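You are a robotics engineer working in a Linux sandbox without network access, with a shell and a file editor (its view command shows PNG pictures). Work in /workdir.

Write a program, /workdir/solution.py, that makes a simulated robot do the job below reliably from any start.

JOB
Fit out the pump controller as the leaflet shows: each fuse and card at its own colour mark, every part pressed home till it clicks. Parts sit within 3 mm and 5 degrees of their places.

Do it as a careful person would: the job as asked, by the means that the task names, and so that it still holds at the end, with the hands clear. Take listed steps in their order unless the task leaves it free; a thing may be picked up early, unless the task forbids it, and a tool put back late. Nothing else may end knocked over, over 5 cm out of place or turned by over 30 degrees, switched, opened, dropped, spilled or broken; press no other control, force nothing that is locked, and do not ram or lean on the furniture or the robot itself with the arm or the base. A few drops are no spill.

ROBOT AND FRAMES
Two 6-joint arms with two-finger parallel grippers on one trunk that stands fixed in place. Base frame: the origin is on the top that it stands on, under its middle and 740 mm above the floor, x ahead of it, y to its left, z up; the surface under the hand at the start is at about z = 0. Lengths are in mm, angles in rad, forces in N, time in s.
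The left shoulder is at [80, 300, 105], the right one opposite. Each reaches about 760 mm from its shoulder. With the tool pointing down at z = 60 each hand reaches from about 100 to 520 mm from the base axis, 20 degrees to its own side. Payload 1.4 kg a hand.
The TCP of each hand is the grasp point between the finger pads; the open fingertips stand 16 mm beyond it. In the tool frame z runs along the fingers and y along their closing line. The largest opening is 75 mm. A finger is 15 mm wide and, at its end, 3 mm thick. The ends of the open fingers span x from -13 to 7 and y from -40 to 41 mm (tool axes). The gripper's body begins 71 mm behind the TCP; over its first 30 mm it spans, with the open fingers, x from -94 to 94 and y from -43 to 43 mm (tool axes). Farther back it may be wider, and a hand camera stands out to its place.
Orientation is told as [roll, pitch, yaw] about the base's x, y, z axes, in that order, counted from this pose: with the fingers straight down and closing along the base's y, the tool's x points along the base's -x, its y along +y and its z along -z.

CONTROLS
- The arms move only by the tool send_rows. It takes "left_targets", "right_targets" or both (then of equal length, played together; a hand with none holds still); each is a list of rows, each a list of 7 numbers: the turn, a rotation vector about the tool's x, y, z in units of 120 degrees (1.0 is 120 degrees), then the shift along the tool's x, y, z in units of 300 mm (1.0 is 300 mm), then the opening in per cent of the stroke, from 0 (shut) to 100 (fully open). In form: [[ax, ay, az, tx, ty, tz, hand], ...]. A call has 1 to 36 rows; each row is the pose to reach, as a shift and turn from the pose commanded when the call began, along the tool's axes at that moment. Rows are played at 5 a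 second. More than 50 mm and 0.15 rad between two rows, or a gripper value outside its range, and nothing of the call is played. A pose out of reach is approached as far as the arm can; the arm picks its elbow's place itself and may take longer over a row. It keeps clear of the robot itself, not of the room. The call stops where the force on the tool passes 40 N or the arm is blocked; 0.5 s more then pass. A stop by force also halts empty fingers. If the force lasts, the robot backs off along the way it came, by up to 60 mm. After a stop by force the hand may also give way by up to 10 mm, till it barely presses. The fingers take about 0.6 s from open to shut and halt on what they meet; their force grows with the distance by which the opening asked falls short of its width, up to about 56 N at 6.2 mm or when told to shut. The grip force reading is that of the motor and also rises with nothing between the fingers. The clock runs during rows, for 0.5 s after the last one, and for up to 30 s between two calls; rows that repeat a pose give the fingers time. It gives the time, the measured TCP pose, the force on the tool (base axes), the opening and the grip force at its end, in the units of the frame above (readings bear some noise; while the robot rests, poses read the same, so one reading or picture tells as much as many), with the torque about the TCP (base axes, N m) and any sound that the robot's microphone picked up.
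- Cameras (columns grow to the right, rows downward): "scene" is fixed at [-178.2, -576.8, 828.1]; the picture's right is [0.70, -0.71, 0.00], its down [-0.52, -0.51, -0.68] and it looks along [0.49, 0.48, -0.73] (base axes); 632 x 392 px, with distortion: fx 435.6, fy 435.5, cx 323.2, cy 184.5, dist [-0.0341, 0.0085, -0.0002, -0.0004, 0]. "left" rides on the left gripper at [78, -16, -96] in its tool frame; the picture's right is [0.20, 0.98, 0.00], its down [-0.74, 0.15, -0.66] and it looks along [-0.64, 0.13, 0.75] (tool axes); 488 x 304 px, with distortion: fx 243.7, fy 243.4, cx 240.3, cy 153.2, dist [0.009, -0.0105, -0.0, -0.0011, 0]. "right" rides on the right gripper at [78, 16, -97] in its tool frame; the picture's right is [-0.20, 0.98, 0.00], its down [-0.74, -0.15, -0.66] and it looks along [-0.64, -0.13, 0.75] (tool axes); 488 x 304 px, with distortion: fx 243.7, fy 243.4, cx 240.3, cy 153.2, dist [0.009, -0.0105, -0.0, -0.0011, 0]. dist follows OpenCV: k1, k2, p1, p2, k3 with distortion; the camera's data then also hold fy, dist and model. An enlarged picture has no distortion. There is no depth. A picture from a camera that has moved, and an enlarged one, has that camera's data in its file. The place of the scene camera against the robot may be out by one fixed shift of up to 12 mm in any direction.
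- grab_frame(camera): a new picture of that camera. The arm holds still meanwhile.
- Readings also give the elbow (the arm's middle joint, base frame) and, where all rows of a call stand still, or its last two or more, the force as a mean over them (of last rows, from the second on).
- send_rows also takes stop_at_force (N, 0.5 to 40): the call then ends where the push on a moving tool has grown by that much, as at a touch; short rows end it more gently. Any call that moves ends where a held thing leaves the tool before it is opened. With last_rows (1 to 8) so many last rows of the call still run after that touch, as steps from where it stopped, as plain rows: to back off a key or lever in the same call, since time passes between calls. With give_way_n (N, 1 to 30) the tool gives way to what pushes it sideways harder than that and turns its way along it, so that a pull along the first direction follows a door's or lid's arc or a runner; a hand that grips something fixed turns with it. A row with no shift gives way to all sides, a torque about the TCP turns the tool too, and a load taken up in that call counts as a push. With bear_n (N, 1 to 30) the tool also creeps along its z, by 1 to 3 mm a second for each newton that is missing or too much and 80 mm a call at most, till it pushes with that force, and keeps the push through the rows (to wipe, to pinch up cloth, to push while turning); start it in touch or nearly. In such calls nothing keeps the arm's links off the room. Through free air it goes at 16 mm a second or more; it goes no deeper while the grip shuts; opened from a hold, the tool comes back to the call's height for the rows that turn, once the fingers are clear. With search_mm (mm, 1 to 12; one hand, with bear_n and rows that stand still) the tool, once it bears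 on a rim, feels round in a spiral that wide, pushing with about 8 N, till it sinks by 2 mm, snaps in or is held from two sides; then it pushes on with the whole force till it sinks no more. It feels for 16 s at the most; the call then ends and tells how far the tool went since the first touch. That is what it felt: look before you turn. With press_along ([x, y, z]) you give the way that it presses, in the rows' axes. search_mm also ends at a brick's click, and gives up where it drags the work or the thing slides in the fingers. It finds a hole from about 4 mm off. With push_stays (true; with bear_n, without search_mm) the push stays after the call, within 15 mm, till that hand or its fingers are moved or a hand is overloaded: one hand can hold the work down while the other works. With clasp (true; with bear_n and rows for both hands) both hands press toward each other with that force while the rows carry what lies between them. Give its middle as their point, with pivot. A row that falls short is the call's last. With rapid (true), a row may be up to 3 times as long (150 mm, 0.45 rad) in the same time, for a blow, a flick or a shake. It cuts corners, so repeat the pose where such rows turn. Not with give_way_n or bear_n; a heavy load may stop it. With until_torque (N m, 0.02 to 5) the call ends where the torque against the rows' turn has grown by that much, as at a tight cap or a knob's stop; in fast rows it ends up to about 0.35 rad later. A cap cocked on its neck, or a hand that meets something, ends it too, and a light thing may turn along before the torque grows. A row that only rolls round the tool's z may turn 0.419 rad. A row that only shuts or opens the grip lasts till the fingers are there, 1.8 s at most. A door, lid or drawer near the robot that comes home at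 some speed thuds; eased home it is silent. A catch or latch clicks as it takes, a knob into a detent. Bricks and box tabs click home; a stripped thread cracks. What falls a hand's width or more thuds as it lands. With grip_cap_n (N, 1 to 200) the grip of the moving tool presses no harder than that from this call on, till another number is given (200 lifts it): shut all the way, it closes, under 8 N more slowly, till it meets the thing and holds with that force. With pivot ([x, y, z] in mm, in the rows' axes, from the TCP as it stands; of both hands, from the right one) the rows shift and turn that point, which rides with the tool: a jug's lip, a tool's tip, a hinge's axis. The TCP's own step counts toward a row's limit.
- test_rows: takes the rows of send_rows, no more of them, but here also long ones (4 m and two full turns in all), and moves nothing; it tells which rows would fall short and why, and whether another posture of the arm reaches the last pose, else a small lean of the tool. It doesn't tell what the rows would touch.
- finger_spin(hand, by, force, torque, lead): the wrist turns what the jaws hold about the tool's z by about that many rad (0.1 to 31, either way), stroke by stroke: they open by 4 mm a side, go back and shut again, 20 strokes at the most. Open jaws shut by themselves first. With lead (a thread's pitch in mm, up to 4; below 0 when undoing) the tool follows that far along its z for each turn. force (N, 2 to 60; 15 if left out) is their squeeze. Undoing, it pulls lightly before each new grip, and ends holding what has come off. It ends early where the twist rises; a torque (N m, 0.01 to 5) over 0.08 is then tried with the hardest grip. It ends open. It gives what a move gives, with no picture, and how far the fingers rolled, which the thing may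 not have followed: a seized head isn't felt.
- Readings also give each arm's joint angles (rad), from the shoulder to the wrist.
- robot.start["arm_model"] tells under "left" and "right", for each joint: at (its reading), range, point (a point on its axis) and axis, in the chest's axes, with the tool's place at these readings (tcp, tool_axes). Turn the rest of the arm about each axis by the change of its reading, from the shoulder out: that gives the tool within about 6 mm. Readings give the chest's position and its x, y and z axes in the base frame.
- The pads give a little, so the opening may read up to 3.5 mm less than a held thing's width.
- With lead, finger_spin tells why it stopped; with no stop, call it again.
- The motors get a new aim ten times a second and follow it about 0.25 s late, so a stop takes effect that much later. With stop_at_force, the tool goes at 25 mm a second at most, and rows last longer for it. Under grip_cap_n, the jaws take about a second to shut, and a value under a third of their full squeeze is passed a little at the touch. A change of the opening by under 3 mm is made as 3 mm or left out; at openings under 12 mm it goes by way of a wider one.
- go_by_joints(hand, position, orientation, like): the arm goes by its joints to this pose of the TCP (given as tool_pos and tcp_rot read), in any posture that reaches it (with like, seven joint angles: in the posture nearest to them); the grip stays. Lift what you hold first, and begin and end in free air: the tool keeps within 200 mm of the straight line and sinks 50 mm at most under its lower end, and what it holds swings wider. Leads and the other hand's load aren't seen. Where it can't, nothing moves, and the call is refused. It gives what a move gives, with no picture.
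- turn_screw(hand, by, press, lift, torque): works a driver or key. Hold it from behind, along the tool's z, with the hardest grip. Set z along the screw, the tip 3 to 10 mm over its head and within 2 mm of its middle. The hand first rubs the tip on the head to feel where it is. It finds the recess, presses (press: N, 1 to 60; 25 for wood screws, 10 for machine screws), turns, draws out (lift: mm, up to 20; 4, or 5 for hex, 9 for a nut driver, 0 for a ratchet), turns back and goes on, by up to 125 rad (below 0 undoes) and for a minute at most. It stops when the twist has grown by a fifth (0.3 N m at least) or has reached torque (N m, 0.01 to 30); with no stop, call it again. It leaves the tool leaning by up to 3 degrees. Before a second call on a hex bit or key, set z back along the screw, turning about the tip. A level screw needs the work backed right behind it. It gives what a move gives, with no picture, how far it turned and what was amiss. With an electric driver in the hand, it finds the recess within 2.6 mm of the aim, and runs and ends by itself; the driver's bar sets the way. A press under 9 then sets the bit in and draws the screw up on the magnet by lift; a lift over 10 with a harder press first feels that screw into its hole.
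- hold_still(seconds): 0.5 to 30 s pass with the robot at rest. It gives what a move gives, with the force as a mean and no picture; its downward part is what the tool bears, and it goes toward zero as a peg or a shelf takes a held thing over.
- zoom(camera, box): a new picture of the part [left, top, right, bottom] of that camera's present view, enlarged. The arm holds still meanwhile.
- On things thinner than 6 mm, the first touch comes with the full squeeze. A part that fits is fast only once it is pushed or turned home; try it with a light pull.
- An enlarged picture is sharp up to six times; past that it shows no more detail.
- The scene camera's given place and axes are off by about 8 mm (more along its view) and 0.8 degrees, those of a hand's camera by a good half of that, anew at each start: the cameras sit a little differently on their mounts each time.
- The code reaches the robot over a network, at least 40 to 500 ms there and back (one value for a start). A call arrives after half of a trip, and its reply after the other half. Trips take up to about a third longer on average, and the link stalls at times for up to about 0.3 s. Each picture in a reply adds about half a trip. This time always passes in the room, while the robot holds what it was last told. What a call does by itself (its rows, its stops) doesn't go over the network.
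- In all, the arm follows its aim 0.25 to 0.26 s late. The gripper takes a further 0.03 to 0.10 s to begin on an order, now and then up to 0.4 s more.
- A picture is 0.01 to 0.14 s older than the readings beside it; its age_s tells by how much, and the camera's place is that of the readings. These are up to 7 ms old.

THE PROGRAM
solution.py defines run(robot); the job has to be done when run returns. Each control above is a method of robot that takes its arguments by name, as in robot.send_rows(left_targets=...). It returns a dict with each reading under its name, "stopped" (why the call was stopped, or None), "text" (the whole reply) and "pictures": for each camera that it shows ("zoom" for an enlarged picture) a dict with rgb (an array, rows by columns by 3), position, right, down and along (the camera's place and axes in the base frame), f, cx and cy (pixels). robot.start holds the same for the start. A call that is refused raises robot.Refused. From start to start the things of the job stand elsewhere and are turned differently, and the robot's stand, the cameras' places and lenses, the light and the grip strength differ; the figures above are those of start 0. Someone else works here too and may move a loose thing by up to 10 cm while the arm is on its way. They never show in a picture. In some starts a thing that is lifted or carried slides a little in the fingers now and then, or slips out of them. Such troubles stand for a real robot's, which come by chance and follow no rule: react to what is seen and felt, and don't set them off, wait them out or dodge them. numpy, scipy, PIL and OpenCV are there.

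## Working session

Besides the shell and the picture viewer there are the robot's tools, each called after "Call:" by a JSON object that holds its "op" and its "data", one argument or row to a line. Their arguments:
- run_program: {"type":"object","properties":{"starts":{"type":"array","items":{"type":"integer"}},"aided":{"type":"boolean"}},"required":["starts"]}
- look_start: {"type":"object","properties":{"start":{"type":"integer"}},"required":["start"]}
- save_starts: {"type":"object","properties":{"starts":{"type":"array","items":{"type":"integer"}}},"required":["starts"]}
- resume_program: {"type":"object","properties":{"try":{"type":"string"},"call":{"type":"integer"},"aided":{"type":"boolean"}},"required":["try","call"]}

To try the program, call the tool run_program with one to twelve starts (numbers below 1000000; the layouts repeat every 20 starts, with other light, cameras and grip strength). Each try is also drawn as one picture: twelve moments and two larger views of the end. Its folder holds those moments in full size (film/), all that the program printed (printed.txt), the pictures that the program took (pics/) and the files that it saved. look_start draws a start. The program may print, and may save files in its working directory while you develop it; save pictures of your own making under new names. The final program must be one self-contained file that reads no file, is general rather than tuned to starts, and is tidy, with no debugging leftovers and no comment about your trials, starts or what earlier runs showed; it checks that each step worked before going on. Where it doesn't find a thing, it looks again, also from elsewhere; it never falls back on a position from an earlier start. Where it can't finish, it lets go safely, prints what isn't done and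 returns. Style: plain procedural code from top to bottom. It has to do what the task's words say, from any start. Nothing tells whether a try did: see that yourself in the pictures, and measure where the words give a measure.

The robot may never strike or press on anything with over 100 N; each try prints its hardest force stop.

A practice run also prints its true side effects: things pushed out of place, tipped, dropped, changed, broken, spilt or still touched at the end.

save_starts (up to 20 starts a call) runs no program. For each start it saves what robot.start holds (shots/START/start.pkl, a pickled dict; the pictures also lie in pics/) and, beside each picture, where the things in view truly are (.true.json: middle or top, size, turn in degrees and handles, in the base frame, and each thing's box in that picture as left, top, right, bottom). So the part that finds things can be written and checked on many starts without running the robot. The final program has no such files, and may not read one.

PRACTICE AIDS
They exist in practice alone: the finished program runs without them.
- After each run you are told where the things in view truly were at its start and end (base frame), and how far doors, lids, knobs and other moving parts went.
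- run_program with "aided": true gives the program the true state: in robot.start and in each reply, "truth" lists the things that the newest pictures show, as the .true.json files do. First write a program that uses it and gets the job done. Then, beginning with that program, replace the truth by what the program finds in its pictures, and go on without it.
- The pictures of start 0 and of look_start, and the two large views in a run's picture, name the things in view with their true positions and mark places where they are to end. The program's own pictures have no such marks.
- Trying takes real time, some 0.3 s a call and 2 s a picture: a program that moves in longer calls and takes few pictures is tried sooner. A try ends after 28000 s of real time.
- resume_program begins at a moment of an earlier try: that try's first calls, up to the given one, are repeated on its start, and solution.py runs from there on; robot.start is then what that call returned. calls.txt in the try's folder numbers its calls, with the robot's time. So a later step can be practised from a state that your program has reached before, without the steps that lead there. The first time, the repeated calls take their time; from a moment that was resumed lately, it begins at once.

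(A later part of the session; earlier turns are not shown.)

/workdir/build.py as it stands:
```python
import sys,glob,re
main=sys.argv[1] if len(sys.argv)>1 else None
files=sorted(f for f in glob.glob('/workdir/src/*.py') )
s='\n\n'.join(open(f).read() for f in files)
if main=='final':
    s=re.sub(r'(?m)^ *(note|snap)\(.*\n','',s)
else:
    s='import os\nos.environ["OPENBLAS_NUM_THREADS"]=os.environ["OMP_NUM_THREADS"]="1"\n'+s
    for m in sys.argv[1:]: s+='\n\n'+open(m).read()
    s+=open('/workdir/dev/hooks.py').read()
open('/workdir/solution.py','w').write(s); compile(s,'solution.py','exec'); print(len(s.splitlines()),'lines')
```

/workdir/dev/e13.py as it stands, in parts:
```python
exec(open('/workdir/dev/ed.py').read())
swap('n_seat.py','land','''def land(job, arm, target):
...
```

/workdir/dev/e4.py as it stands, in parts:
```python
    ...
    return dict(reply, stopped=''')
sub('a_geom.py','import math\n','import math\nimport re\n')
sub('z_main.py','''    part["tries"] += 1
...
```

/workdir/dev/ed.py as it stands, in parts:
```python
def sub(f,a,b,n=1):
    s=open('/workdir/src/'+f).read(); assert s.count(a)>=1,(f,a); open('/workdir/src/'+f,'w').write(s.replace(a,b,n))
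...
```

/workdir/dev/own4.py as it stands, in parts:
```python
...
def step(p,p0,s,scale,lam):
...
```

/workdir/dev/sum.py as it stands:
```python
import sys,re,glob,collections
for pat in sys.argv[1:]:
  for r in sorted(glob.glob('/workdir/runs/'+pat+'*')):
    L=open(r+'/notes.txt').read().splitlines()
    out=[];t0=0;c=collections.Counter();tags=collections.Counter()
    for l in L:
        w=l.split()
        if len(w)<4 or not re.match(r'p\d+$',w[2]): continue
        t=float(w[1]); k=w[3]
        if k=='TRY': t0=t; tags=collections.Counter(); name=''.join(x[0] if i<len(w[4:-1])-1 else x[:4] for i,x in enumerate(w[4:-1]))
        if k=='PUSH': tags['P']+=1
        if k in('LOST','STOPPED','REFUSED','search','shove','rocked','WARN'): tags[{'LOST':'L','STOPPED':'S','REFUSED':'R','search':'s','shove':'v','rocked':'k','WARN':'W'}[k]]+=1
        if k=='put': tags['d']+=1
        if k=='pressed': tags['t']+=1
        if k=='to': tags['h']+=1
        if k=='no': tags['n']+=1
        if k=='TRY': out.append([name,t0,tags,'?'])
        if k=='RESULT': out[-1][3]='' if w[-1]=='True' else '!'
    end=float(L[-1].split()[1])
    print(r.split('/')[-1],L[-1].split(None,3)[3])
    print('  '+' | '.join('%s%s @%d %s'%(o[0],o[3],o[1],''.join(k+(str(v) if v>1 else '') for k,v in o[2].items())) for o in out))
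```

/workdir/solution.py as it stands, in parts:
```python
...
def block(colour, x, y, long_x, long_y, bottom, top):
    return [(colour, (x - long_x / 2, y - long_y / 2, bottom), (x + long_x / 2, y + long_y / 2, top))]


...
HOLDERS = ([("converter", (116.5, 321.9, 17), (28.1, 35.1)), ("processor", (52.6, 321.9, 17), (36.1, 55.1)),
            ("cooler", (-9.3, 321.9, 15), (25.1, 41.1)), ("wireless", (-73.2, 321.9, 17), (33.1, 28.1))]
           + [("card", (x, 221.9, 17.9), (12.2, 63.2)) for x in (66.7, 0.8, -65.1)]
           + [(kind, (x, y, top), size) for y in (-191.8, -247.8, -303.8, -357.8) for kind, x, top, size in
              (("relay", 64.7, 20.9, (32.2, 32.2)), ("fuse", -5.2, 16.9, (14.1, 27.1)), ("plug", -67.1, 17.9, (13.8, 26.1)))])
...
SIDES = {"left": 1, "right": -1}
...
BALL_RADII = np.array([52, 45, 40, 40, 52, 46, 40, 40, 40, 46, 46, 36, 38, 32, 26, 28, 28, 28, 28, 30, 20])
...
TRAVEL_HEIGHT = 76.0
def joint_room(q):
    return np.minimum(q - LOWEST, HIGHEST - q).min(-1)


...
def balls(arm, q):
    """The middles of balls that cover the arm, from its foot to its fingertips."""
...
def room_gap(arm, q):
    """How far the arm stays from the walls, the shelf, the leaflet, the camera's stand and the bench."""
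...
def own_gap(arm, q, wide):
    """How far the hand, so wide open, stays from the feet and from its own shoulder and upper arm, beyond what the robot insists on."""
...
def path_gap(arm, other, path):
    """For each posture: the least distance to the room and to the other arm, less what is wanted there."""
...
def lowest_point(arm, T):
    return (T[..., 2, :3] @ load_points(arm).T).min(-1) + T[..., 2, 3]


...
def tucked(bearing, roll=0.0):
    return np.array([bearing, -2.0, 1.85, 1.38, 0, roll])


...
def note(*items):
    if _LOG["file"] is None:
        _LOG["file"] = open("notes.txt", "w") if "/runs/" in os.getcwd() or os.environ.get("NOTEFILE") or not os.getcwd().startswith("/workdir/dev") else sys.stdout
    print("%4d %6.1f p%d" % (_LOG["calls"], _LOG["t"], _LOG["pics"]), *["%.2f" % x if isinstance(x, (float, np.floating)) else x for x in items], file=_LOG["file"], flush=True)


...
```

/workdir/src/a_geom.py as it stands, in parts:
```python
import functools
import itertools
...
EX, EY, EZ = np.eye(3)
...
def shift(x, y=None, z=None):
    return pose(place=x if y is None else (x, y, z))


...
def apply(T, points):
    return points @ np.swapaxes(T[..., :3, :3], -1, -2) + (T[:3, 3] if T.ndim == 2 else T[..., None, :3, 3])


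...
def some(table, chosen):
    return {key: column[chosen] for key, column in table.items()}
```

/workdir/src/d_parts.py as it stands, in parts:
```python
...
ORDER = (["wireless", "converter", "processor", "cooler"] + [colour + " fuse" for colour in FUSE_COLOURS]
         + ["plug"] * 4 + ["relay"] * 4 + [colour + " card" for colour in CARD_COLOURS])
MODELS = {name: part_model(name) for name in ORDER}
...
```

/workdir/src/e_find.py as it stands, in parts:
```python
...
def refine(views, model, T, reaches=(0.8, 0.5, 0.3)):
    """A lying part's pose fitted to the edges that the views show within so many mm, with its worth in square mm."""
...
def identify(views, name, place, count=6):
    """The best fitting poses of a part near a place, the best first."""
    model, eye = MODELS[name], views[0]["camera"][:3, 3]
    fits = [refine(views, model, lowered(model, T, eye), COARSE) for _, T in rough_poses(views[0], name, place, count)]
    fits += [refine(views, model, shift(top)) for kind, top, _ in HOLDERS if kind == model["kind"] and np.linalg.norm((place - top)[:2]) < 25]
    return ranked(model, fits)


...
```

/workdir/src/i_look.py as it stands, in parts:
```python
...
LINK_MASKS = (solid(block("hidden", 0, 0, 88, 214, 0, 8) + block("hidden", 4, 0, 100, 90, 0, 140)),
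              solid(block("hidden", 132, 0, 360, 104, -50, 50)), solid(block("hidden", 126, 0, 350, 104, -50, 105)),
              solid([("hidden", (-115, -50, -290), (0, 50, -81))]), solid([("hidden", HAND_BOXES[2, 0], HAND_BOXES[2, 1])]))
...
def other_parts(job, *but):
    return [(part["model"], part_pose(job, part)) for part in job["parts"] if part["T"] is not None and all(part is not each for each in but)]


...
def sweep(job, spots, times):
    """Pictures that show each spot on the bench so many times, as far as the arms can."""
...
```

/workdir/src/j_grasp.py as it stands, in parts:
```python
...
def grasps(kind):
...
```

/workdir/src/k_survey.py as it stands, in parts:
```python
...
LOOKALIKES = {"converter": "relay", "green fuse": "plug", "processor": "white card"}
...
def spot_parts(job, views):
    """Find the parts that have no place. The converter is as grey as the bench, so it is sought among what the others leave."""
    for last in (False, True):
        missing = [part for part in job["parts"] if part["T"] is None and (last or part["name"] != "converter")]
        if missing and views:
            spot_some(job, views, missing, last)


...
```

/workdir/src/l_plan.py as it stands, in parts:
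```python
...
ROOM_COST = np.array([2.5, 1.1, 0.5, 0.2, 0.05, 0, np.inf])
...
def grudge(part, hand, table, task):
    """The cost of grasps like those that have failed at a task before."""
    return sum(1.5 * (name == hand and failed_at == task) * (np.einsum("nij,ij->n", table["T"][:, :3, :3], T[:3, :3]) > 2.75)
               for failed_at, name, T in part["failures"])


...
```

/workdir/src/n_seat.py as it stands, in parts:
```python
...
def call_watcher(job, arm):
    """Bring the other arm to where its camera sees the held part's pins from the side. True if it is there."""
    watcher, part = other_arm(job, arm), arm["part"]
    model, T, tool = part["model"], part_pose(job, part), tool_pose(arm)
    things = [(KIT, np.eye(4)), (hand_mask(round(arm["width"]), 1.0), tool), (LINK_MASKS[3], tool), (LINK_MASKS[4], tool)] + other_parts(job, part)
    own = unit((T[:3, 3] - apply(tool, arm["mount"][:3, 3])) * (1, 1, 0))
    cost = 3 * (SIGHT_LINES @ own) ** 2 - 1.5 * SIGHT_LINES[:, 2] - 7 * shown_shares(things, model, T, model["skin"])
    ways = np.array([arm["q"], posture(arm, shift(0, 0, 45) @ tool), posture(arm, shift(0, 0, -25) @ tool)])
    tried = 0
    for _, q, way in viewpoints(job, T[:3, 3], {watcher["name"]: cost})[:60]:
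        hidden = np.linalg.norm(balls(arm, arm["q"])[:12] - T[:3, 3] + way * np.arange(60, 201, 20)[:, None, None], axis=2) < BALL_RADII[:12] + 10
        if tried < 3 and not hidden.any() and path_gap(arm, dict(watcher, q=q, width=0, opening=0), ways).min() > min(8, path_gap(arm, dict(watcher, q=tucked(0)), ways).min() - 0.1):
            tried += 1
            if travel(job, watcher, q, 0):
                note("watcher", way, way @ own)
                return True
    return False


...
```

Call:
{"op": "run_program", "data": {
  "starts": [130,132,134,139],
  "aided": true
}}

```text
start 130: the program ran to its end; ended at 679 s after 367 calls; force stops 0; side effects: none; picture: runs/030_start130/film.png
truly, at the start (base frame, mm): converter module middle [470.0, 377.0, 18.0], turned 155.0 degrees; wireless module middle [228.0, 367.0, 16.0], turned 91.0 degrees; processor module middle [530.0, 303.0, 17.0], turned 7.0 degrees; finned cooler middle [144.0, 361.0, 11.0], turned 111.0 degrees; red blade fuse middle [228.0, -332.0, 11.0], turned 57.0 degrees; blue blade fuse middle [371.0, -440.0, 3.0], turned -140.0 degrees; green blade fuse middle [304.0, -316.0, 11.0], turned -74.0 degrees; terminal plug middle [279.0, -437.0, 7.0], turned 2.0 degrees; terminal plug middle [200.0, -427.0, 7.0], turned 77.0 degrees; terminal plug middle [183.0, -362.0, 7.0], turned -67.0 degrees; cube relay middle [466.0, -77.0, 21.0], turned 102.0 degrees; cube relay middle [395.0, -248.0, 29.0], turned -90.0 degrees; cube relay middle [507.0, -272.0, 21.0], turned 175.0 degrees; cube relay middle [459.0, -273.0, 21.0], turned -112.0 degrees; red output card middle [312.0, 231.0, 18.0], turned -69.0 degrees; white sensor card middle [191.0, 202.0, 9.0],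 turned 30.0 degrees
truly, at the end (base frame, mm): converter module middle [470.0, 377.0, 18.0], turned 155.0 degrees; wireless module middle [228.0, 367.0, 16.0], turned 91.0 degrees; processor module middle [530.0, 303.0, 17.0], turned 7.0 degrees; finned cooler middle [144.0, 361.0, 11.0], turned 111.0 degrees; red blade fuse middle [228.0, -332.0, 11.0], turned 57.0 degrees; yellow blade fuse middle [353.0, -195.0, 11.0], turned -134.0 degrees; blue blade fuse middle [371.0, -440.0, 3.0], turned -140.0 degrees; green blade fuse middle [332.0, -122.0, 33.0], turned -90.0 degrees; terminal plug middle [278.0, -14.0, 35.0], turned -90.0 degrees; terminal plug middle [279.0, -437.0, 7.0], turned 2.0 degrees; terminal plug middle [278.0, -86.0, 35.0], turned -90.0 degrees; terminal plug middle [278.0, -50.0, 35.0], turned -90.0 degrees; cube relay middle [466.0, -77.0, 21.0], turned 105.0 degrees; cube relay middle [395.0, -248.0, 29.0], turned -90.0 degrees; cube relay middle [507.0, -272.0, 21.0], turned 175.0 degrees; cube relay middle [459.0, -273.0, 21.0], turned -113.0 degrees
Not fitted: wireless, converter, processor, cooler, red fuse, yellow fuse, blue fuse, plug, relay, relay, relay, relay, red card, white card, yellow card

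start 132: the program ran to its end; ended at 386 s after 228 calls; force stops 1, the hardest at 40 N; side effects: none; picture: runs/030_start132/film.png
truly, at the start (base frame, mm): converter module middle [492.0, 325.0, 18.0], turned -167.0 degrees; wireless module middle [304.0, 332.0, 16.0], turned -129.0 degrees; processor module middle [367.0, 327.0, 18.0], turned 96.0 degrees; finned cooler middle [203.0, 354.0, 11.0], turned -151.0 degrees; red blade fuse middle [349.0, -336.0, 11.0], turned -96.0 degrees; yellow blade fuse middle [325.0, -242.0, 20.0], turned -90.0 degrees; blue blade fuse middle [259.0, -459.0, 3.0], turned 86.0 degrees; green blade fuse middle [347.0, -287.0, 11.0], turned -52.0 degrees; terminal plug middle [193.0, -161.0, 8.0], turned 49.0 degrees; terminal plug middle [187.0, -384.0, 7.0], turned -175.0 degrees; terminal plug middle [381.0, -463.0, 7.0], turned -10.0 degrees; terminal plug middle [338.0, -493.0, 7.0], turned -21.0 degrees; cube relay middle [456.0, -244.0, 21.0], turned 125.0 degrees; cube relay middle [436.0, -313.0, 21.0], turned 112.0 degrees; cube relay middle [503.0, -313.0, 21.0], turned 170.0 degrees; cube relay middle [395.0, -408.0, 29.0], turned -90.0 degrees
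truly, at the end (base frame, mm): converter module middle [492.0, 325.0, 18.0], turned -167.0 degrees; wireless module middle [304.0, 332.0, 16.0], turned -129.0 degrees; processor module middle [367.0, 327.0, 18.0], turned 96.0 degrees; finned cooler middle [203.0, 354.0, 11.0], turned -151.0 degrees; red blade fuse middle [349.0, -336.0, 11.0], turned -96.0 degrees; yellow blade fuse middle [332.0, -100.0, 33.0], turned -90.0 degrees; blue blade fuse middle [259.0, -459.0, 3.0], turned 86.0 degrees; green blade fuse middle [332.0, -172.0, 33.0], turned -90.0 degrees; terminal plug middle [193.0, -161.0, 8.0], turned 49.0 degrees; terminal plug middle [187.0, -384.0, 7.0], turned -175.0 degrees; terminal plug middle [381.0, -463.0, 7.0], turned -10.0 degrees; terminal plug middle [338.0, -493.0, 7.0], turned -21.0 degrees; cube relay middle [456.0, -244.0, 21.0], turned 125.0 degrees; cube relay middle [436.0, -313.0, 21.0], turned 112.0 degrees; cube relay middle [503.0, -313.0, 21.0], turned 169.0 degrees; cube relay middle [384.0, -64.0, 42.0], turned -90.0 degrees
Not fitted: wireless, converter, processor, cooler, red fuse, blue fuse, plug, plug, plug, plug, relay, relay, relay, red card, white card, yellow card

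start 134: the program ran to its end; ended at 694 s after 355 calls; force stops 0; side effects: none; picture: runs/030_start134/film.png
truly, at the start (base frame, mm): converter module middle [495.0, 45.0, 18.0], turned 28.0 degrees; wireless module middle [228.0, 53.0, 16.0], turned -146.0 degrees; processor module middle [481.0, -18.0, 17.0], turned 15.0 degrees; finned cooler middle [112.0, 91.0, 11.0], turned -48.0 degrees; yellow blade fuse middle [325.0, -442.0, 20.0], turned -90.0 degrees; blue blade fuse middle [336.0, -644.0, 6.0], turned 171.0 degrees; green blade fuse middle [343.0, -487.0, 11.0], turned -6.0 degrees; terminal plug middle [238.0, -436.0, 15.0], turned -16.0 degrees; terminal plug middle [228.0, -680.0, 7.0], turned -121.0 degrees; terminal plug middle [196.0, -495.0, 8.0], turned 133.0 degrees; terminal plug middle [194.0, -643.0, 7.0], turned 156.0 degrees; cube relay middle [515.0, -233.0, 21.0], turned 167.0 degrees; cube relay middle [475.0, -491.0, 21.0], turned 142.0 degrees; cube relay middle [395.0, -554.0, 29.0], turned -90.0 degrees; cube relay middle [449.0, -542.0, 21.0], turned 127.0 degrees; red output card middle [301.0, -3.0, 12.0], turned -87.0 degrees
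truly, at the end (base frame, mm): converter module middle [495.0, 45.0, 18.0], turned 28.0 degrees; wireless module middle [228.0, 53.0, 16.0], turned -146.0 degrees; processor module middle [481.0, -18.0, 17.0], turned 15.0 degrees; finned cooler middle [112.0, 91.0, 11.0], turned -48.0 degrees; red blade fuse middle [325.0, -554.0, 20.0], turned -90.0 degrees; yellow blade fuse middle [325.0, -442.0, 20.0], turned -90.0 degrees; blue blade fuse middle [336.0, -645.0, 5.0], turned 172.0 degrees; green blade fuse middle [343.0, -487.0, 11.0], turned -6.0 degrees; terminal plug middle [278.0, -264.0, 35.0], turned -90.0 degrees; terminal plug middle [278.0, -372.0, 35.0], turned -90.0 degrees; terminal plug middle [278.0, -300.0, 35.0], turned -90.0 degrees; terminal plug middle [278.0, -336.0, 35.0], turned -90.0 degrees; cube relay middle [515.0, -233.0, 21.0], turned 167.0 degrees; cube relay middle [475.0, -491.0, 21.0], turned 142.0 degrees; cube relay middle [395.0, -554.0, 29.0], turned -90.0 degrees; cube relay middle [449.0, -542.0, 21.0], turned 128.0 degrees
Not fitted: wireless, converter, processor, cooler, red fuse, yellow fuse, blue fuse, green fuse, relay, relay, relay, relay, red card, white card, yellow card

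start 139: the program ran to its end; ended at 687 s after 321 calls; force stops 1, the hardest at 40 N; side effects: none; picture: runs/030_start139/film.png
truly, at the start (base frame, mm): converter module middle [423.0, 288.0, 19.0], turned 71.0 degrees; wireless module middle [199.0, 251.0, 9.0], turned -12.0 degrees; processor module middle [528.0, 315.0, 17.0], turned -75.0 degrees; finned cooler middle [264.0, 324.0, 19.0], turned -133.0 degrees; red blade fuse middle [232.0, -351.0, 11.0], turned -70.0 degrees; yellow blade fuse middle [344.0, -246.0, 11.0], turned -10.0 degrees; blue blade fuse middle [268.0, -385.0, 11.0], turned 82.0 degrees; green blade fuse middle [287.0, -281.0, 11.0], turned 126.0 degrees; terminal plug middle [172.0, -244.0, 7.0], turned 126.0 degrees; terminal plug middle [187.0, -411.0, 7.0], turned -148.0 degrees; terminal plug middle [251.0, -450.0, 7.0], turned 173.0 degrees; terminal plug middle [359.0, -490.0, 7.0], turned 75.0 degrees; cube relay middle [475.0, -153.0, 21.0], turned -173.0 degrees; cube relay middle [509.0, -325.0, 21.0], turned 127.0 degrees; cube relay middle [482.0, -269.0, 21.0], turned 116.0 degrees; cube relay middle [491.0, -413.0, 21.0], turned 117.0 degrees
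truly, at the end (base frame, mm): converter module middle [423.0, 288.0, 19.0], turned 71.0 degrees; wireless module middle [198.0, 251.0, 9.0], turned -12.0 degrees; processor module middle [528.0, 315.0, 17.0], turned -75.0 degrees; finned cooler middle [264.0, 324.0, 19.0], turned -133.0 degrees; red blade fuse middle [232.0, -351.0, 11.0], turned -70.0 degrees; yellow blade fuse middle [344.0, -246.0, 11.0], turned -10.0 degrees; blue blade fuse middle [268.0, -385.0, 11.0], turned 82.0 degrees; green blade fuse middle [287.0, -281.0, 11.0], turned 126.0 degrees; terminal plug middle [278.0, -172.0, 36.0], turned -90.0 degrees; terminal plug middle [278.0, -64.0, 35.0], turned -90.0 degrees; terminal plug middle [278.0, -136.0, 35.0], turned -90.0 degrees; terminal plug middle [278.0, -100.0, 35.0], turned -90.0 degrees; cube relay middle [475.0, -153.0, 21.0], turned -173.0 degrees; cube relay middle [509.0, -325.0, 21.0], turned 128.0 degrees; cube relay middle [482.0, -269.0, 21.0], turned 118.0 degrees; cube relay middle [491.0, -413.0, 21.0], turned 120.0 degrees
Not fitted: wireless, converter, processor, cooler, red fuse, yellow fuse, blue fuse, green fuse, relay, relay, relay, relay, red card, white card, yellow card
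```

```bash
cd /workdir; python dev/sum.py 030; grep -h -B6 -A6 STOPPED runs/030_start132/notes.txt runs/030_start139/notes.txt | cut -c1-190 | sed 's/  */ /g'; for r in runs/02[89]_* runs/030_*; do grep -h "RESULT" $r/notes.txt >/dev/null; done; grep -h "STOPPED" runs/02[89]_*/notes.txt | cut -c1-130
```

```text
030_start130 cpu 83.07 wall 1199.59 MB 356.20
  gfuse! @152 hd | gfuse @250 hP | plug @344 hP | plug @440 hP | plug @546 h2P
030_start132 cpu 71.93 wall 785.69 MB 353.46
  gfuse @141 hPS | yfuse @257 SP | rela @317 P
030_start134 cpu 84.15 wall 1207.86 MB 351.73
  plug @175 h2P | plug @323 h2P | plug @450 h3P | plug @581 h2P
030_start139 cpu 77.34 wall 1158.89 MB 358.27
  plug @177 hP | plug @301 h2P | plug @442 hP | plug @551 h2SP
 134 247.0 p54 aimed [-0.9, 0.5, 13.2] [ 0.93 0.6 -0.04 -1.52 3.47 -12.8 ]
 134 247.0 p54 stage 14 -0.67
 135 248.6 p54 aimed [0.1, -0.9, 15.7] [ 0.93 0.6 -0.15 -2.51 3.68 -13.6 ]
 136 251.0 p54 aimed [-2.2, 4.7, 2.9] [ 0.16 0.01 -0.12 -0.27 0.64 -9.06]
 137 252.6 p54 aimed [0.4, -1.5, 2.5] [ 0.16 -0.07 -0.12 0.83 0.62 -7.66]
 137 252.6 p54 PUSH green fuse 0 True 0.44 [-0.07 -0.02 0.05 0.8 0.61 0.44] (0, 0)
 139 255.6 p54 STOPPED stopped in row 3 (left hand): the held thing left the tool; the commanded pose is now the measured one
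 141 257.2 p55 fix left True 0.59 328 5.96 [0.11 0.05 0.04] [-0.02 -0.15 0.11]
 141 257.2 p55 seated? green fuse 0.46 1.39 [-0.45 -0.12 -0.1 0.05 0.01 -0.12]
 141 257.2 p55 RESULT green fuse True
 141 257.2 p55 TRY yellow fuse 1
 143 261.3 p56 fix left True 0.61 254 13.29 [0.27 0.05 0.33] [-0.99 2.41 1.07]
 143 261.3 p56 study yellow fuse [ 24.81 368.29 17.62] [ 0.11 0.03 -0.99] [-42.11 -64. -86.17] -1.20 0.21 -1.20
--
 176 308.2 p69 aimed [0.2, 0.0, 2.6] [ 0.22 -0.11 -0.01 -0.09 -0.05 -1.85]
 176 308.2 p69 stage 0 5.83
 177 309.8 p69 aimed [-0.5, 0.8, 6.9] [ 0.34 -0.1 0.1 -0.1 -0.22 -2.98]
 177 309.8 p69 stage 4 5.10
 178 311.4 p69 aimed [1.3, 0.8, 11.1] [ 0.51 -0.16 0.15 -0.77 0.1 -4.32]
 178 311.4 p69 stage 9 4.25
 179 313.1 p69 STOPPED stopped in row 5 (right hand): the force on the tool passed its limit at 40 N (the readings are from after the
 179 313.1 p69 HEARD snap
 179 313.1 p69 aimed [0.5, 0.2, 1.4] [-0.05 0.07 0.29 -0.55 0.2 -7.4 ]
 179 313.1 p69 stage 14 1.65
 180 314.1 p69 PUSH yellow fuse 0 True 0.28 [-0.1 -0.13 0.35 -0.96 0.95 0.28] (0, 0)
 183 317.1 p70 fix right True 0.65 406 5.31 [-0.02 0.05 0.07] [-0.42 -0.19 0.46]
 183 317.1 p70 seated? yellow fuse 0.62 2.48 [ 0.03 -0.04 0.09 0.04 -0. 0.53]
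--
 313 668.6 p107 aimed [-0.3, -1.1, 4.8] [-0.1 0.17 -0.08 -1.19 -0.27 -2.95]
 313 668.6 p107 stage 4 6.13
 314 670.6 p107 aimed [-0.6, 0.4, 9.3] [ 0.02 0.51 -0.1 -2.15 0.89 -4.87]
 314 670.6 p107 stage 9 5.48
 315 672.5 p107 aimed [0.0, 0.0, 12.9] [ 0.41 0.78 -0.09 -3.27 1.45 -7.9 ]
 315 672.5 p107 stage 14 3.72
 316 673.9 p107 STOPPED stopped in row 3 (left hand): the force on the tool passed its limit at 40 N (the readings are from after the 
 316 673.9 p107 HEARD snap
 316 673.9 p107 aimed [-0.7, -1.9, 0.2] [ 0.01 0.28 0.07 -0.76 0.48 -7.74]
 316 673.9 p107 stage 19 5.18
 317 675.0 p107 PUSH plug 0 True 0.43 [-0.09 0.23 0.27 -0.28 0.03 0.43] (0, 0)
 320 678.7 p108 fix left True 0.71 223 7.26 [-0.05 -0.02 0.01] [-0.32 -0.29 -0.35]
 320 678.7 p108 seated? plug 0.54 1.25 [-0.24 0.56 0.22 0.07 0.08 0.5 ]
 598 1142.6 p201 STOPPED stopped in row 6 (left hand): the held thing left the tool; the commanded pose is now the measured one
 205  404.6 p75 STOPPED stopped in row 1 (left hand): the held thing left the tool; the commanded pose is now the measured one
 335  583.3 p113 STOPPED stopped in row 3 (right hand): the held thing left the tool; the commanded pose is now the measured one
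 478  857.5 p152 STOPPED stopped in row 5 (left hand): the arm was blocked; the commanded pose is now the measured one
 494  885.4 p154 STOPPED stopped in row 8 (left hand): the arm was blocked; the commanded pose is now the measured one
 512  913.2 p159 STOPPED stopped in row 6 (left hand): the held thing left the tool; the commanded pose is now the measured one
 774 1380.3 p234 STOPPED stopped in row 1 (left hand): the held thing left the tool; the commanded pose is now the measured one
 362  634.7 p123 STOPPED stopped in row 5 (right hand): the force on the tool passed its limit at 40 N (the readings are from afte
 461  795.8 p151 STOPPED stopped in row 10 (left hand): the arm was blocked; the commanded pose is now the measured one
 481  829.2 p154 STOPPED stopped in row 5 (left hand): the arm was blocked; the commanded pose is now the measured one
 450  844.0 p139 STOPPED stopped in row 2 (right hand): the held thing left the tool; the commanded pose is now the measured one
 399  769.8 p129 STOPPED stopped in row 3 (right hand): the held thing left the tool; the commanded pose is now the measured one
1225 2359.8 p355 STOPPED stopped in row 5 (right hand): the held thing left the tool; the commanded pose is now the measured one
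 821 1681.5 p250 STOPPED stopped in row 1 (left hand): the held thing left the tool; the commanded pose is now the measured one
```

```bash
cd /workdir; cp -r src dev/src_bak7; python build.py final; cat > dev/lint.py <<'E'
import ast,re,builtins,collections
src=open('/workdir/solution.py').read(); tree=ast.parse(src)
loads=collections.Counter(n.id for n in ast.walk(tree) if isinstance(n,ast.Name) and isinstance(n.ctx,ast.Load))
top=set()
for n in tree.body:
    if isinstance(n,ast.FunctionDef): top.add(n.name)
    elif isinstance(n,ast.Assign): top|={m.id for t in n.targets for m in ast.walk(t) if isinstance(m,ast.Name) and isinstance(m.ctx,ast.Store)}
    elif isinstance(n,(ast.Import,ast.ImportFrom)): top|={(a.asname or a.name) for a in n.names}
print('unused top:',[t for t in top if not loads[t]])
for f in tree.body:
    if isinstance(f,ast.FunctionDef):
        st={n.id for n in ast.walk(f) if isinstance(n,ast.Name) and isinstance(n.ctx,ast.Store)}|{n.arg for n in ast.walk(f) if isinstance(n,ast.arg)}|{n.name for n in ast.walk(f) if isinstance(n,ast.FunctionDef) and n is not f}
        ld={n.id for n in ast.walk(f) if isinstance(n,ast.Name) and isinstance(n.ctx,ast.Load)}
        un=st-ld-{'_'}; und=ld-st-top-set(dir(builtins))
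        if un or und: print(f.name,'unused',un,'undefined',und)
keys=collections.Counter(re.findall(r'\b(\w+)=',src)); 
print('keys never read:',[k for k in keys if '"%s"'%k not in src and len(re.findall(r'\b%s\b'%k,src))==keys[k]])
print('longest',max(map(len,src.splitlines())), sum(len(l)>140 for l in src.splitlines()))
print([l for l in src.splitlines() if re.search(r'open\(|truth|note\(|snap\(|os\.|pickle|print\(',l)])
E
python dev/lint.py; grep -n "#" solution.py | cut -c1-170
```

```text
2596 lines
unused top: []
send unused set() undefined {'refusal'}
keys never read: ['keepdims', 'borderMode', 'interpolation', 'fx', 'flags', 'optimize', 'indexing', 'default', 'initial', 'stop_at_force']
longest 182 22
['        print("Not done: the controller was not found; nothing was touched.")', '    print("Not fitted: " + ", ".join(left) if left else "All parts are fitted.")']
15:# ---------------------------------------------------------------- rigid motions
66:# ---------------------------------------------------------------- the kit, as boxes
67:# The kit's frame has its origin on the bench under the backplane's middle; x points away from the robot.
110:# Sockets and holders: kind, middle of the top face, size.
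156:# ---------------------------------------------------------------- drawing the models into a view
369:# ---------------------------------------------------------------- colours
432:# ---------------------------------------------------------------- the parts, as boxes
433:# A part's frame has its origin where it meets the top of its socket, and the kit's axes once it is fitted.
511:# ---------------------------------------------------------------- finding a part's pose in a picture
791:# ---------------------------------------------------------------- the arm's kinematics
792:# Joint angles here: bearing, shoulder, elbow and wrist pitch, wrist swing and roll; all zero for an arm stretched ahead.
855:# ---------------------------------------------------------------- what the readings really mean
856:# A Kalman filter per arm learns, from its camera's pictures: the foot's place (0:6), joint offsets (6:12), sag under
857:# the arm's weight (12:18), the camera's mount (18:24) and what is left over near the present posture (24:30).
941:# ---------------------------------------------------------------- the hand's shape
1006:# ---------------------------------------------------------------- room to move
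1147:# ---------------------------------------------------------------- moving
1261:# ---------------------------------------------------------------- taking pictures
1589:# ---------------------------------------------------------------- ways to hold a part
1590:# A grasp is the tool's pose in the part's frame, with the width between the pads and a measure of how firm it is.
1692:# ---------------------------------------------------------------- finding where the parts lie
1872:# ---------------------------------------------------------------- planning
1873:# A plan is a chain of grasps by alternate arms: the first takes the part up, the last presses it home.
2080:# ---------------------------------------------------------------- taking up, handing over and putting down
2340:# ---------------------------------------------------------------- pressing home
2520:# ---------------------------------------------------------------- the job
```

Call:
{"op": "run_program", "data": {
  "starts": [0],
  "aided": true
}}

```text
start 0: the program ran to its end; ended at 0 s after 0 calls; force stops 0; side effects: none; picture: runs/031_start0/film.png
truly, at the start (base frame, mm): converter module middle [414.0, 306.0, 18.0], turned -90.0 degrees; wireless module middle [191.0, 338.0, 8.0], turned -109.0 degrees; processor module middle [478.0, 197.0, 17.0], turned 114.0 degrees; finned cooler middle [264.0, 321.0, 19.0], turned -26.0 degrees; red blade fuse middle [302.0, -351.0, 11.0], turned 149.0 degrees; yellow blade fuse middle [328.0, -273.0, 11.0], turned -149.0 degrees; blue blade fuse middle [340.0, -499.0, 3.0], turned 14.0 degrees; green blade fuse middle [231.0, -302.0, 11.0], turned -62.0 degrees; terminal plug middle [192.0, -439.0, 7.0], turned -166.0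 degrees; terminal plug middle [232.0, -476.0, 7.0], turned 9.0 degrees; terminal plug middle [239.0, -390.0, 15.0], turned 2.0 degrees; cube relay middle [462.0, -44.0, 21.0], turned -114.0 degrees; cube relay middle [467.0, -291.0, 21.0], turned 122.0 degrees; cube relay middle [369.0, -270.0, 21.0], turned -110.0 degrees; cube relay middle [395.0, -408.0, 29.0], turned -90.0 degrees; red output card middle [283.0, 163.0, 18.0], turned -126.0 degrees
truly, at the end (base frame, mm): converter module middle [414.0, 306.0, 18.0], turned -90.0 degrees; wireless module middle [191.0, 338.0, 8.0], turned -109.0 degrees; processor module middle [478.0, 197.0, 17.0], turned 114.0 degrees; finned cooler middle [264.0, 321.0, 19.0], turned -26.0 degrees; red blade fuse middle [302.0, -351.0, 11.0], turned 149.0 degrees; yellow blade fuse middle [328.0, -273.0, 11.0], turned -149.0 degrees; blue blade fuse middle [340.0, -499.0, 3.0], turned 14.0 degrees; green blade fuse middle [231.0, -302.0, 11.0], turned -62.0 degrees; terminal plug middle [192.0, -439.0, 7.0], turned -166.0 degrees; terminal plug middle [232.0, -476.0, 7.0], turned 9.0 degrees; terminal plug middle [239.0, -390.0, 15.0], turned 2.0 degrees; cube relay middle [462.0, -44.0, 21.0], turned -114.0 degrees; cube relay middle [467.0, -291.0, 21.0], turned 122.0 degrees; cube relay middle [369.0, -270.0, 21.0], turned -110.0 degrees; cube relay middle [395.0, -408.0, 29.0], turned -90.0 degrees; red output card middle [283.0, 163.0, 18.0], turned -126.0 degrees
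{'OPENBLAS_NUM_THREADS': '1', 'OMP_NUM_THREADS': '1'} 2 2
0.25480488 0.2549135684967041 1
```

```bash
cd /workdir; grep -n '.\{141,\}' src/*.py | grep -v "^[^ ]* *note("
```

```text
src/d_parts.py:15:        rows = block("green", 0, 0, 6.35, 18.8, -7.9, 0) + block("green", -1.9, 0, 13.9, 20.3, 0, 12.5) + block("green", -1.2, 0, 12.5, 20.3, 12.5, 15)
src/e_find.py:200:    fits += [refine(views, model, shift(top)) for kind, top, _ in HOLDERS if kind == model["kind"] and np.linalg.norm((place - top)[:2]) < 25]
src/e_find.py:250:        seen = np.float32(np.r_[line["points"], faces] - middle) @ turns.transpose(0, 2, 1) + np.float32(apply(local, middle + steps[:, 3:]))[:, None]
src/i_look.py:44:    return [(part["model"], part_pose(job, part)) for part in job["parts"] if part["T"] is not None and all(part is not each for each in but)]
src/i_look.py:257:SIGHT_LINES = np.array([turn(bearing * DEG * EZ) @ turn(slope * DEG * EY) @ -EZ for slope in (12, 30, 46, 60) for bearing in range(0, 360, 30)])
src/i_look.py:279:        cost[(joint_room(q) < 0.03) | (lowest_point(arm, T) < TRAVEL_HEIGHT - 3) | (np.minimum(room_gap(arm, q), own_gap(arm, q, 0)) < 14)] = np.inf
src/i_look.py:302:    lenses = {name: dict(f=start["pictures"][name]["f"], c=np.array([start["pictures"][name][key] for key in ("cx", "cy")])) for name in SIDES}
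src/i_look.py:303:    parts = [dict(name=name, model=MODELS[name], T=None, place=None, latched=False, home=False, tries=0, doubts=0, failures=[], leads=[], refuted=[])
src/j_grasp.py:59:            found.append(some(table, (table["firm"] > 0.25) & (deepest | (np.arange(len(places)) % len(depths) % (1 if np.ptp(z) < 8 else 3) == 0))))
src/k_survey.py:84:            fits = shown and ([refine(shown, model, shift(guess["place"]))] if "holder" in guess else identify(shown, guess["name"], guess["place"], 4))
src/k_survey.py:157:    if part["name"] in LOOKALIKES and identify(views, LOOKALIKES[part["name"]], place)[0]["worth"] > refine(views, model, T)["worth"] * 1.03:
src/k_survey.py:176:            spot_parts(job, sweep(job, spots if reach == 2000 else spots[np.linalg.norm((spots - part["place"])[:, :2], axis=1) < reach], 2))
src/l_plan.py:59:    costs = {name: own + solo_costs(job, arm, tools, tools @ shift(0, 0, -STAND_OFF), table["width"] + 11) + grudge(part, name, table, "pick")
src/l_plan.py:75:        costs = {name: own + far[name] + solo_costs(job, arm, tools, shift(0, 0, 25) @ tools, table["width"]) + grudge(part, name, table, "seat")
src/l_plan.py:99:    bodies = np.linalg.norm(apply(relative[i, j], HAND_BALLS[1:8])[:, :, None] - HAND_BALLS[1:8], axis=-1) - BALL_RADII[12:19, None] - BALL_RADII[12:19]
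src/m_work.py:50:            arm.update(part=part, in_hand=inverse(tool) @ T, closing=np.abs(step["T"][:3, 1]).argmax(), contact=step["contact"], held_width=arm["width"])
src/n_seat.py:19:    things = [(KIT, np.eye(4)), (hand_mask(round(arm["width"]), 1.0), tool), (LINK_MASKS[3], tool), (LINK_MASKS[4], tool)] + other_parts(job, part)
src/n_seat.py:25:        hidden = np.linalg.norm(balls(arm, arm["q"])[:12] - T[:3, 3] + way * np.arange(60, 201, 20)[:, None, None], axis=2) < BALL_RADII[:12] + 10
src/n_seat.py:26:        if tried < 3 and not hidden.any() and path_gap(arm, dict(watcher, q=q, width=0, opening=0), ways).min() > min(8, path_gap(arm, dict(watcher, q=tucked(0)), ways).min() - 0.1):
src/n_seat.py:54:        poses = [tool_pose(arm) @ pose(place=tool_pose(arm)[2, :3] * max(0, 5 + step[5]))] + [shift(0, 0, height) @ aim for height in (6, 5, 3, 1.3, 0)]
src/n_seat.py:158:    return any(np.linalg.norm(error[:3]) < 9 * DEG and np.linalg.norm(error[3:5]) < 2 and error[5] < -model["lo"][:, 2].min() - 1.5 for error in errors)
src/n_seat.py:168:    costs = {name: reach_costs(arm, tools, shift(0, 0, 30) @ tools, 0) + 20 * (1 + tools[:, 2, 2]) + ROOM_COST[room] for name, arm in job["arms"].items()}
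```

```bash
cd /workdir; cat > dev/e14.py <<'E'
exec(open('/workdir/dev/ed.py').read())
sub('d_parts.py','''0, 12.5) + block("green", -1.2, 0, 12.5, 20.3, 12.5, 15)''','''0, 12.5)
        rows += block("green", -1.2, 0, 12.5, 20.3, 12.5, 15)''')
sub('e_find.py','''for kind, top, _ in HOLDERS if kind == model["kind"] and np.linalg.norm((place - top)''','''for kind, top, _ in HOLDERS
             if kind == model["kind"] and np.linalg.norm((place - top)''')
sub('e_find.py','''@ turns.transpose(0, 2, 1) + np.float32(apply(local, middle + steps[:, 3:]))[:, None]''','''@ turns.transpose(0, 2, 1)
        seen += np.float32(apply(local, middle + steps[:, 3:]))[:, None]''')
sub('i_look.py','''for part in job["parts"] if part["T"] is not None and all(''','''for part in job["parts"]
            if part["T"] is not None and all(''')
sub('i_look.py','''@ -EZ for slope in''','''@ -EZ
                        for slope in''')
sub('i_look.py','''        cost[(joint_room(q) < 0.03) | (lowest_point(arm, T) < TRAVEL_HEIGHT - 3) | (np.minimum(room_gap(arm, q), own_gap(arm, q, 0)) < 14)] = np.inf''','''        cramped = np.minimum(room_gap(arm, q), own_gap(arm, q, 0)) < 14
        cost[cramped | (joint_room(q) < 0.03) | (lowest_point(arm, T) < TRAVEL_HEIGHT - 3)] = np.inf''')
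sub('i_look.py','''for key in ("cx", "cy")])) for name in SIDES}''','''for key in ("cx", "cy")]))
              for name in SIDES}''')
sub('i_look.py','''home=False, tries=0, doubts=0, failures=[], leads=[], refuted=[])
             for name in ORDER]''','''home=False,
                  tries=0, doubts=0, failures=[], leads=[], refuted=[]) for name in ORDER]''')
sub('j_grasp.py','''            found.append(some(table, (table["firm"] > 0.25) & (deepest | (np.arange(len(places)) % len(depths) % (1 if np.ptp(z) < 8 else 3) == 0))))''','''            spaced = np.arange(len(places)) % len(depths) % (1 if np.ptp(z) < 8 else 3) == 0
            found.append(some(table, (table["firm"] > 0.25) & (deepest | spaced)))''')
sub('k_survey.py','''if "holder" in guess else identify(''','''if "holder" in guess
                              else identify(''')
sub('k_survey.py','''    if part["name"] in LOOKALIKES and identify(views, LOOKALIKES[part["name"]], place)[0]["worth"] > refine(views, model, T)["worth"] * 1.03:
        note("it is a", LOOKALIKES[part["name"]])''','''    lookalike = LOOKALIKES.get(part["name"])
    if lookalike and identify(views, lookalike, place)[0]["worth"] > refine(views, model, T)["worth"] * 1.03:
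        note("it is a", lookalike)''')
sub('k_survey.py','''            spot_parts(job, sweep(job, spots if reach == 2000 else spots[np.linalg.norm((spots - part["place"])[:, :2], axis=1) < reach], 2))''','''            if reach < 2000:
                spots = spots[np.linalg.norm((spots - part["place"])[:, :2], axis=1) < reach]
            spot_parts(job, sweep(job, spots, 2))''')
sub('l_plan.py','''table["width"] + 11) + grudge(part, name, table, "pick")
             for name''','''table["width"] + 11)
             + grudge(part, name, table, "pick") for name''')
sub('l_plan.py','''table["width"]) + grudge(part, name, table, "seat")
                 for name''','''table["width"])
                 + grudge(part, name, table, "seat") for name''')
sub('l_plan.py','''axis=-1) - BALL_RADII[12:19, None] - BALL_RADII[12:19]
''','''axis=-1)
    bodies = bodies - BALL_RADII[12:19, None] - BALL_RADII[12:19]
''')
sub('m_work.py','''.argmax(), contact=step["contact"], held_width''','''.argmax(),
                       contact=step["contact"], held_width''')
sub('n_seat.py','''(LINK_MASKS[4], tool)] + other_parts(job, part)''','''(LINK_MASKS[4], tool)]
    things += other_parts(job, part)''')
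sub('n_seat.py','''        hidden = np.linalg.norm(balls(arm, arm["q"])[:12] - T[:3, 3] + way * np.arange(60, 201, 20)[:, None, None], axis=2) < BALL_RADII[:12] + 10
        if tried < 3 and not hidden.any() and path_gap(arm, dict(watcher, q=q, width=0, opening=0), ways).min() > min(8, path_gap(arm, dict(watcher, q=tucked(0)), ways).min() - 0.1):''','''        sight = T[:3, 3] - way * np.arange(60, 201, 20)[:, None, None]
        hidden = np.linalg.norm(balls(arm, arm["q"])[:12] - sight, axis=2) < BALL_RADII[:12] + 10
        if tried < 3 and not hidden.any() and path_gap(arm, dict(watcher, q=q, width=0, opening=0), ways).min() > wanted:''')
sub('n_seat.py','''    tried = 0
    for _, q, way''','''    wanted, tried = min(8, path_gap(arm, dict(watcher, q=tucked(0)), ways).min() - 0.1), 0
    for _, q, way''')
sub('n_seat.py','''max(0, 5 + step[5]))] + [shift(0, 0, height) @ aim for height in (6, 5, 3, 1.3, 0)]''','''max(0, 5 + step[5]))]
        poses += [shift(0, 0, height) @ aim for height in (6, 5, 3, 1.3, 0)]''')
sub('n_seat.py','''.min() - 1.5 for error in errors)''','''.min() - 1.5
               for error in errors)''')
sub('n_seat.py','''+ ROOM_COST[room] for name, arm in job["arms"].items()}''','''+ ROOM_COST[room]
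             for name, arm in job["arms"].items()}''')
sub('a_geom.py','import functools','''"""Fit out the pump controller: find each part, turn it by passing it between the hands, and press it home till it clicks."""

import functools''')
E
python dev/e14.py && python build.py final && python dev/lint.py && diff dev/final_a.py solution.py | grep -c '^[<>]'; python - <<'E'
import importlib.util,numpy as np,time
def load(p):
    s=importlib.util.spec_from_file_location('m',p); m=importlib.util.module_from_spec(s); s.loader.exec_module(m); return m
a,b=load('/workdir/dev/final_a.py'),load('/workdir/solution.py')
print(all(np.array_equal(a.MODELS[k]['lo'],b.MODELS[k]['lo']) for k in a.MODELS), np.array_equal(a.grasps('fuse')['T'],b.grasps('fuse')['T']), np.array_equal(a.SIGHT_LINES,b.SIGHT_LINES))
E
sed -n '/^def call_watcher/,/^def watch/p;/^def land/,/^def press/p' solution.py; rm -rf __pycache__
```

```text
2617 lines
unused top: []
send unused set() undefined {'refusal'}
keys never read: ['keepdims', 'borderMode', 'interpolation', 'fx', 'flags', 'optimize', 'indexing', 'default', 'initial', 'stop_at_force']
longest 140 0
['        print("Not done: the controller was not found; nothing was touched.")', '    print("Not fitted: " + ", ".join(left) if left else "All parts are fitted.")']
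73
True True True
def call_watcher(job, arm):
    """Bring the other arm to where its camera sees the held part's pins from the side. True if it is there."""
    watcher, part = other_arm(job, arm), arm["part"]
    model, T, tool = part["model"], part_pose(job, part), tool_pose(arm)
    things = [(KIT, np.eye(4)), (hand_mask(round(arm["width"]), 1.0), tool), (LINK_MASKS[3], tool), (LINK_MASKS[4], tool)]
    things += other_parts(job, part)
    own = unit((T[:3, 3] - apply(tool, arm["mount"][:3, 3])) * (1, 1, 0))
    cost = 3 * (SIGHT_LINES @ own) ** 2 - 1.5 * SIGHT_LINES[:, 2] - 7 * shown_shares(things, model, T, model["skin"])
    ways = np.array([arm["q"], posture(arm, shift(0, 0, 45) @ tool), posture(arm, shift(0, 0, -25) @ tool)])
    wanted, tried = min(8, path_gap(arm, dict(watcher, q=tucked(0)), ways).min() - 0.1), 0
    for _, q, way in viewpoints(job, T[:3, 3], {watcher["name"]: cost})[:60]:
        sight = T[:3, 3] - way * np.arange(60, 201, 20)[:, None, None]
        hidden = np.linalg.norm(balls(arm, arm["q"])[:12] - sight, axis=2) < BALL_RADII[:12] + 10
        if tried < 3 and not hidden.any() and path_gap(arm, dict(watcher, q=q, width=0, opening=0), ways).min() > wanted:
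            tried += 1
            if travel(job, watcher, q, 0):
                return True
    return False


def watch(job, arm, missed):
def land(job, arm, target):
    """Bring the held part down to a pose from just above, again and again till a picture shows its pins closely enough there."""
    tips = pin_tips(arm["part"]["model"])
    for count in range(10):
        now = tool_pose(arm) @ arm["in_hand"]
        step = departure(now, target, tips.mean(0))
        aim = nudge(now, step * (1 if count == 0 or np.linalg.norm(step[3:]) > 2 else 0.65), tips.mean(0)) @ inverse(arm["in_hand"])
        poses = [tool_pose(arm) @ pose(place=tool_pose(arm)[2, :3] * max(0, 5 + step[5]))]
        poses += [shift(0, 0, height) @ aim for height in (6, 5, 3, 1.3, 0)]
        path = np.array([posture(arm, T) for T in poses])
        if joint_room(path[-1]) < -0.08 or send(job, arm, inverse(forward(arm["q"])) @ forward(path))["stopped"] or arm["part"] is None:
            return False
        for slack in (0.7, 0):
            if not slack:
                glance(job, arm, target[:3, 3], 110)
            miss = apply(tool_pose(arm) @ arm["in_hand"], tips) - apply(target, tips)
            aside = np.linalg.norm(miss[:, :2], axis=1).max()
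            if aside > 0.55 + 0.06 * count + slack or miss[:, 2].mean() > 1.8 + slack:
                break
        else:
            break
    return aside < 3


def press(job, arm, point, level, rim):
```

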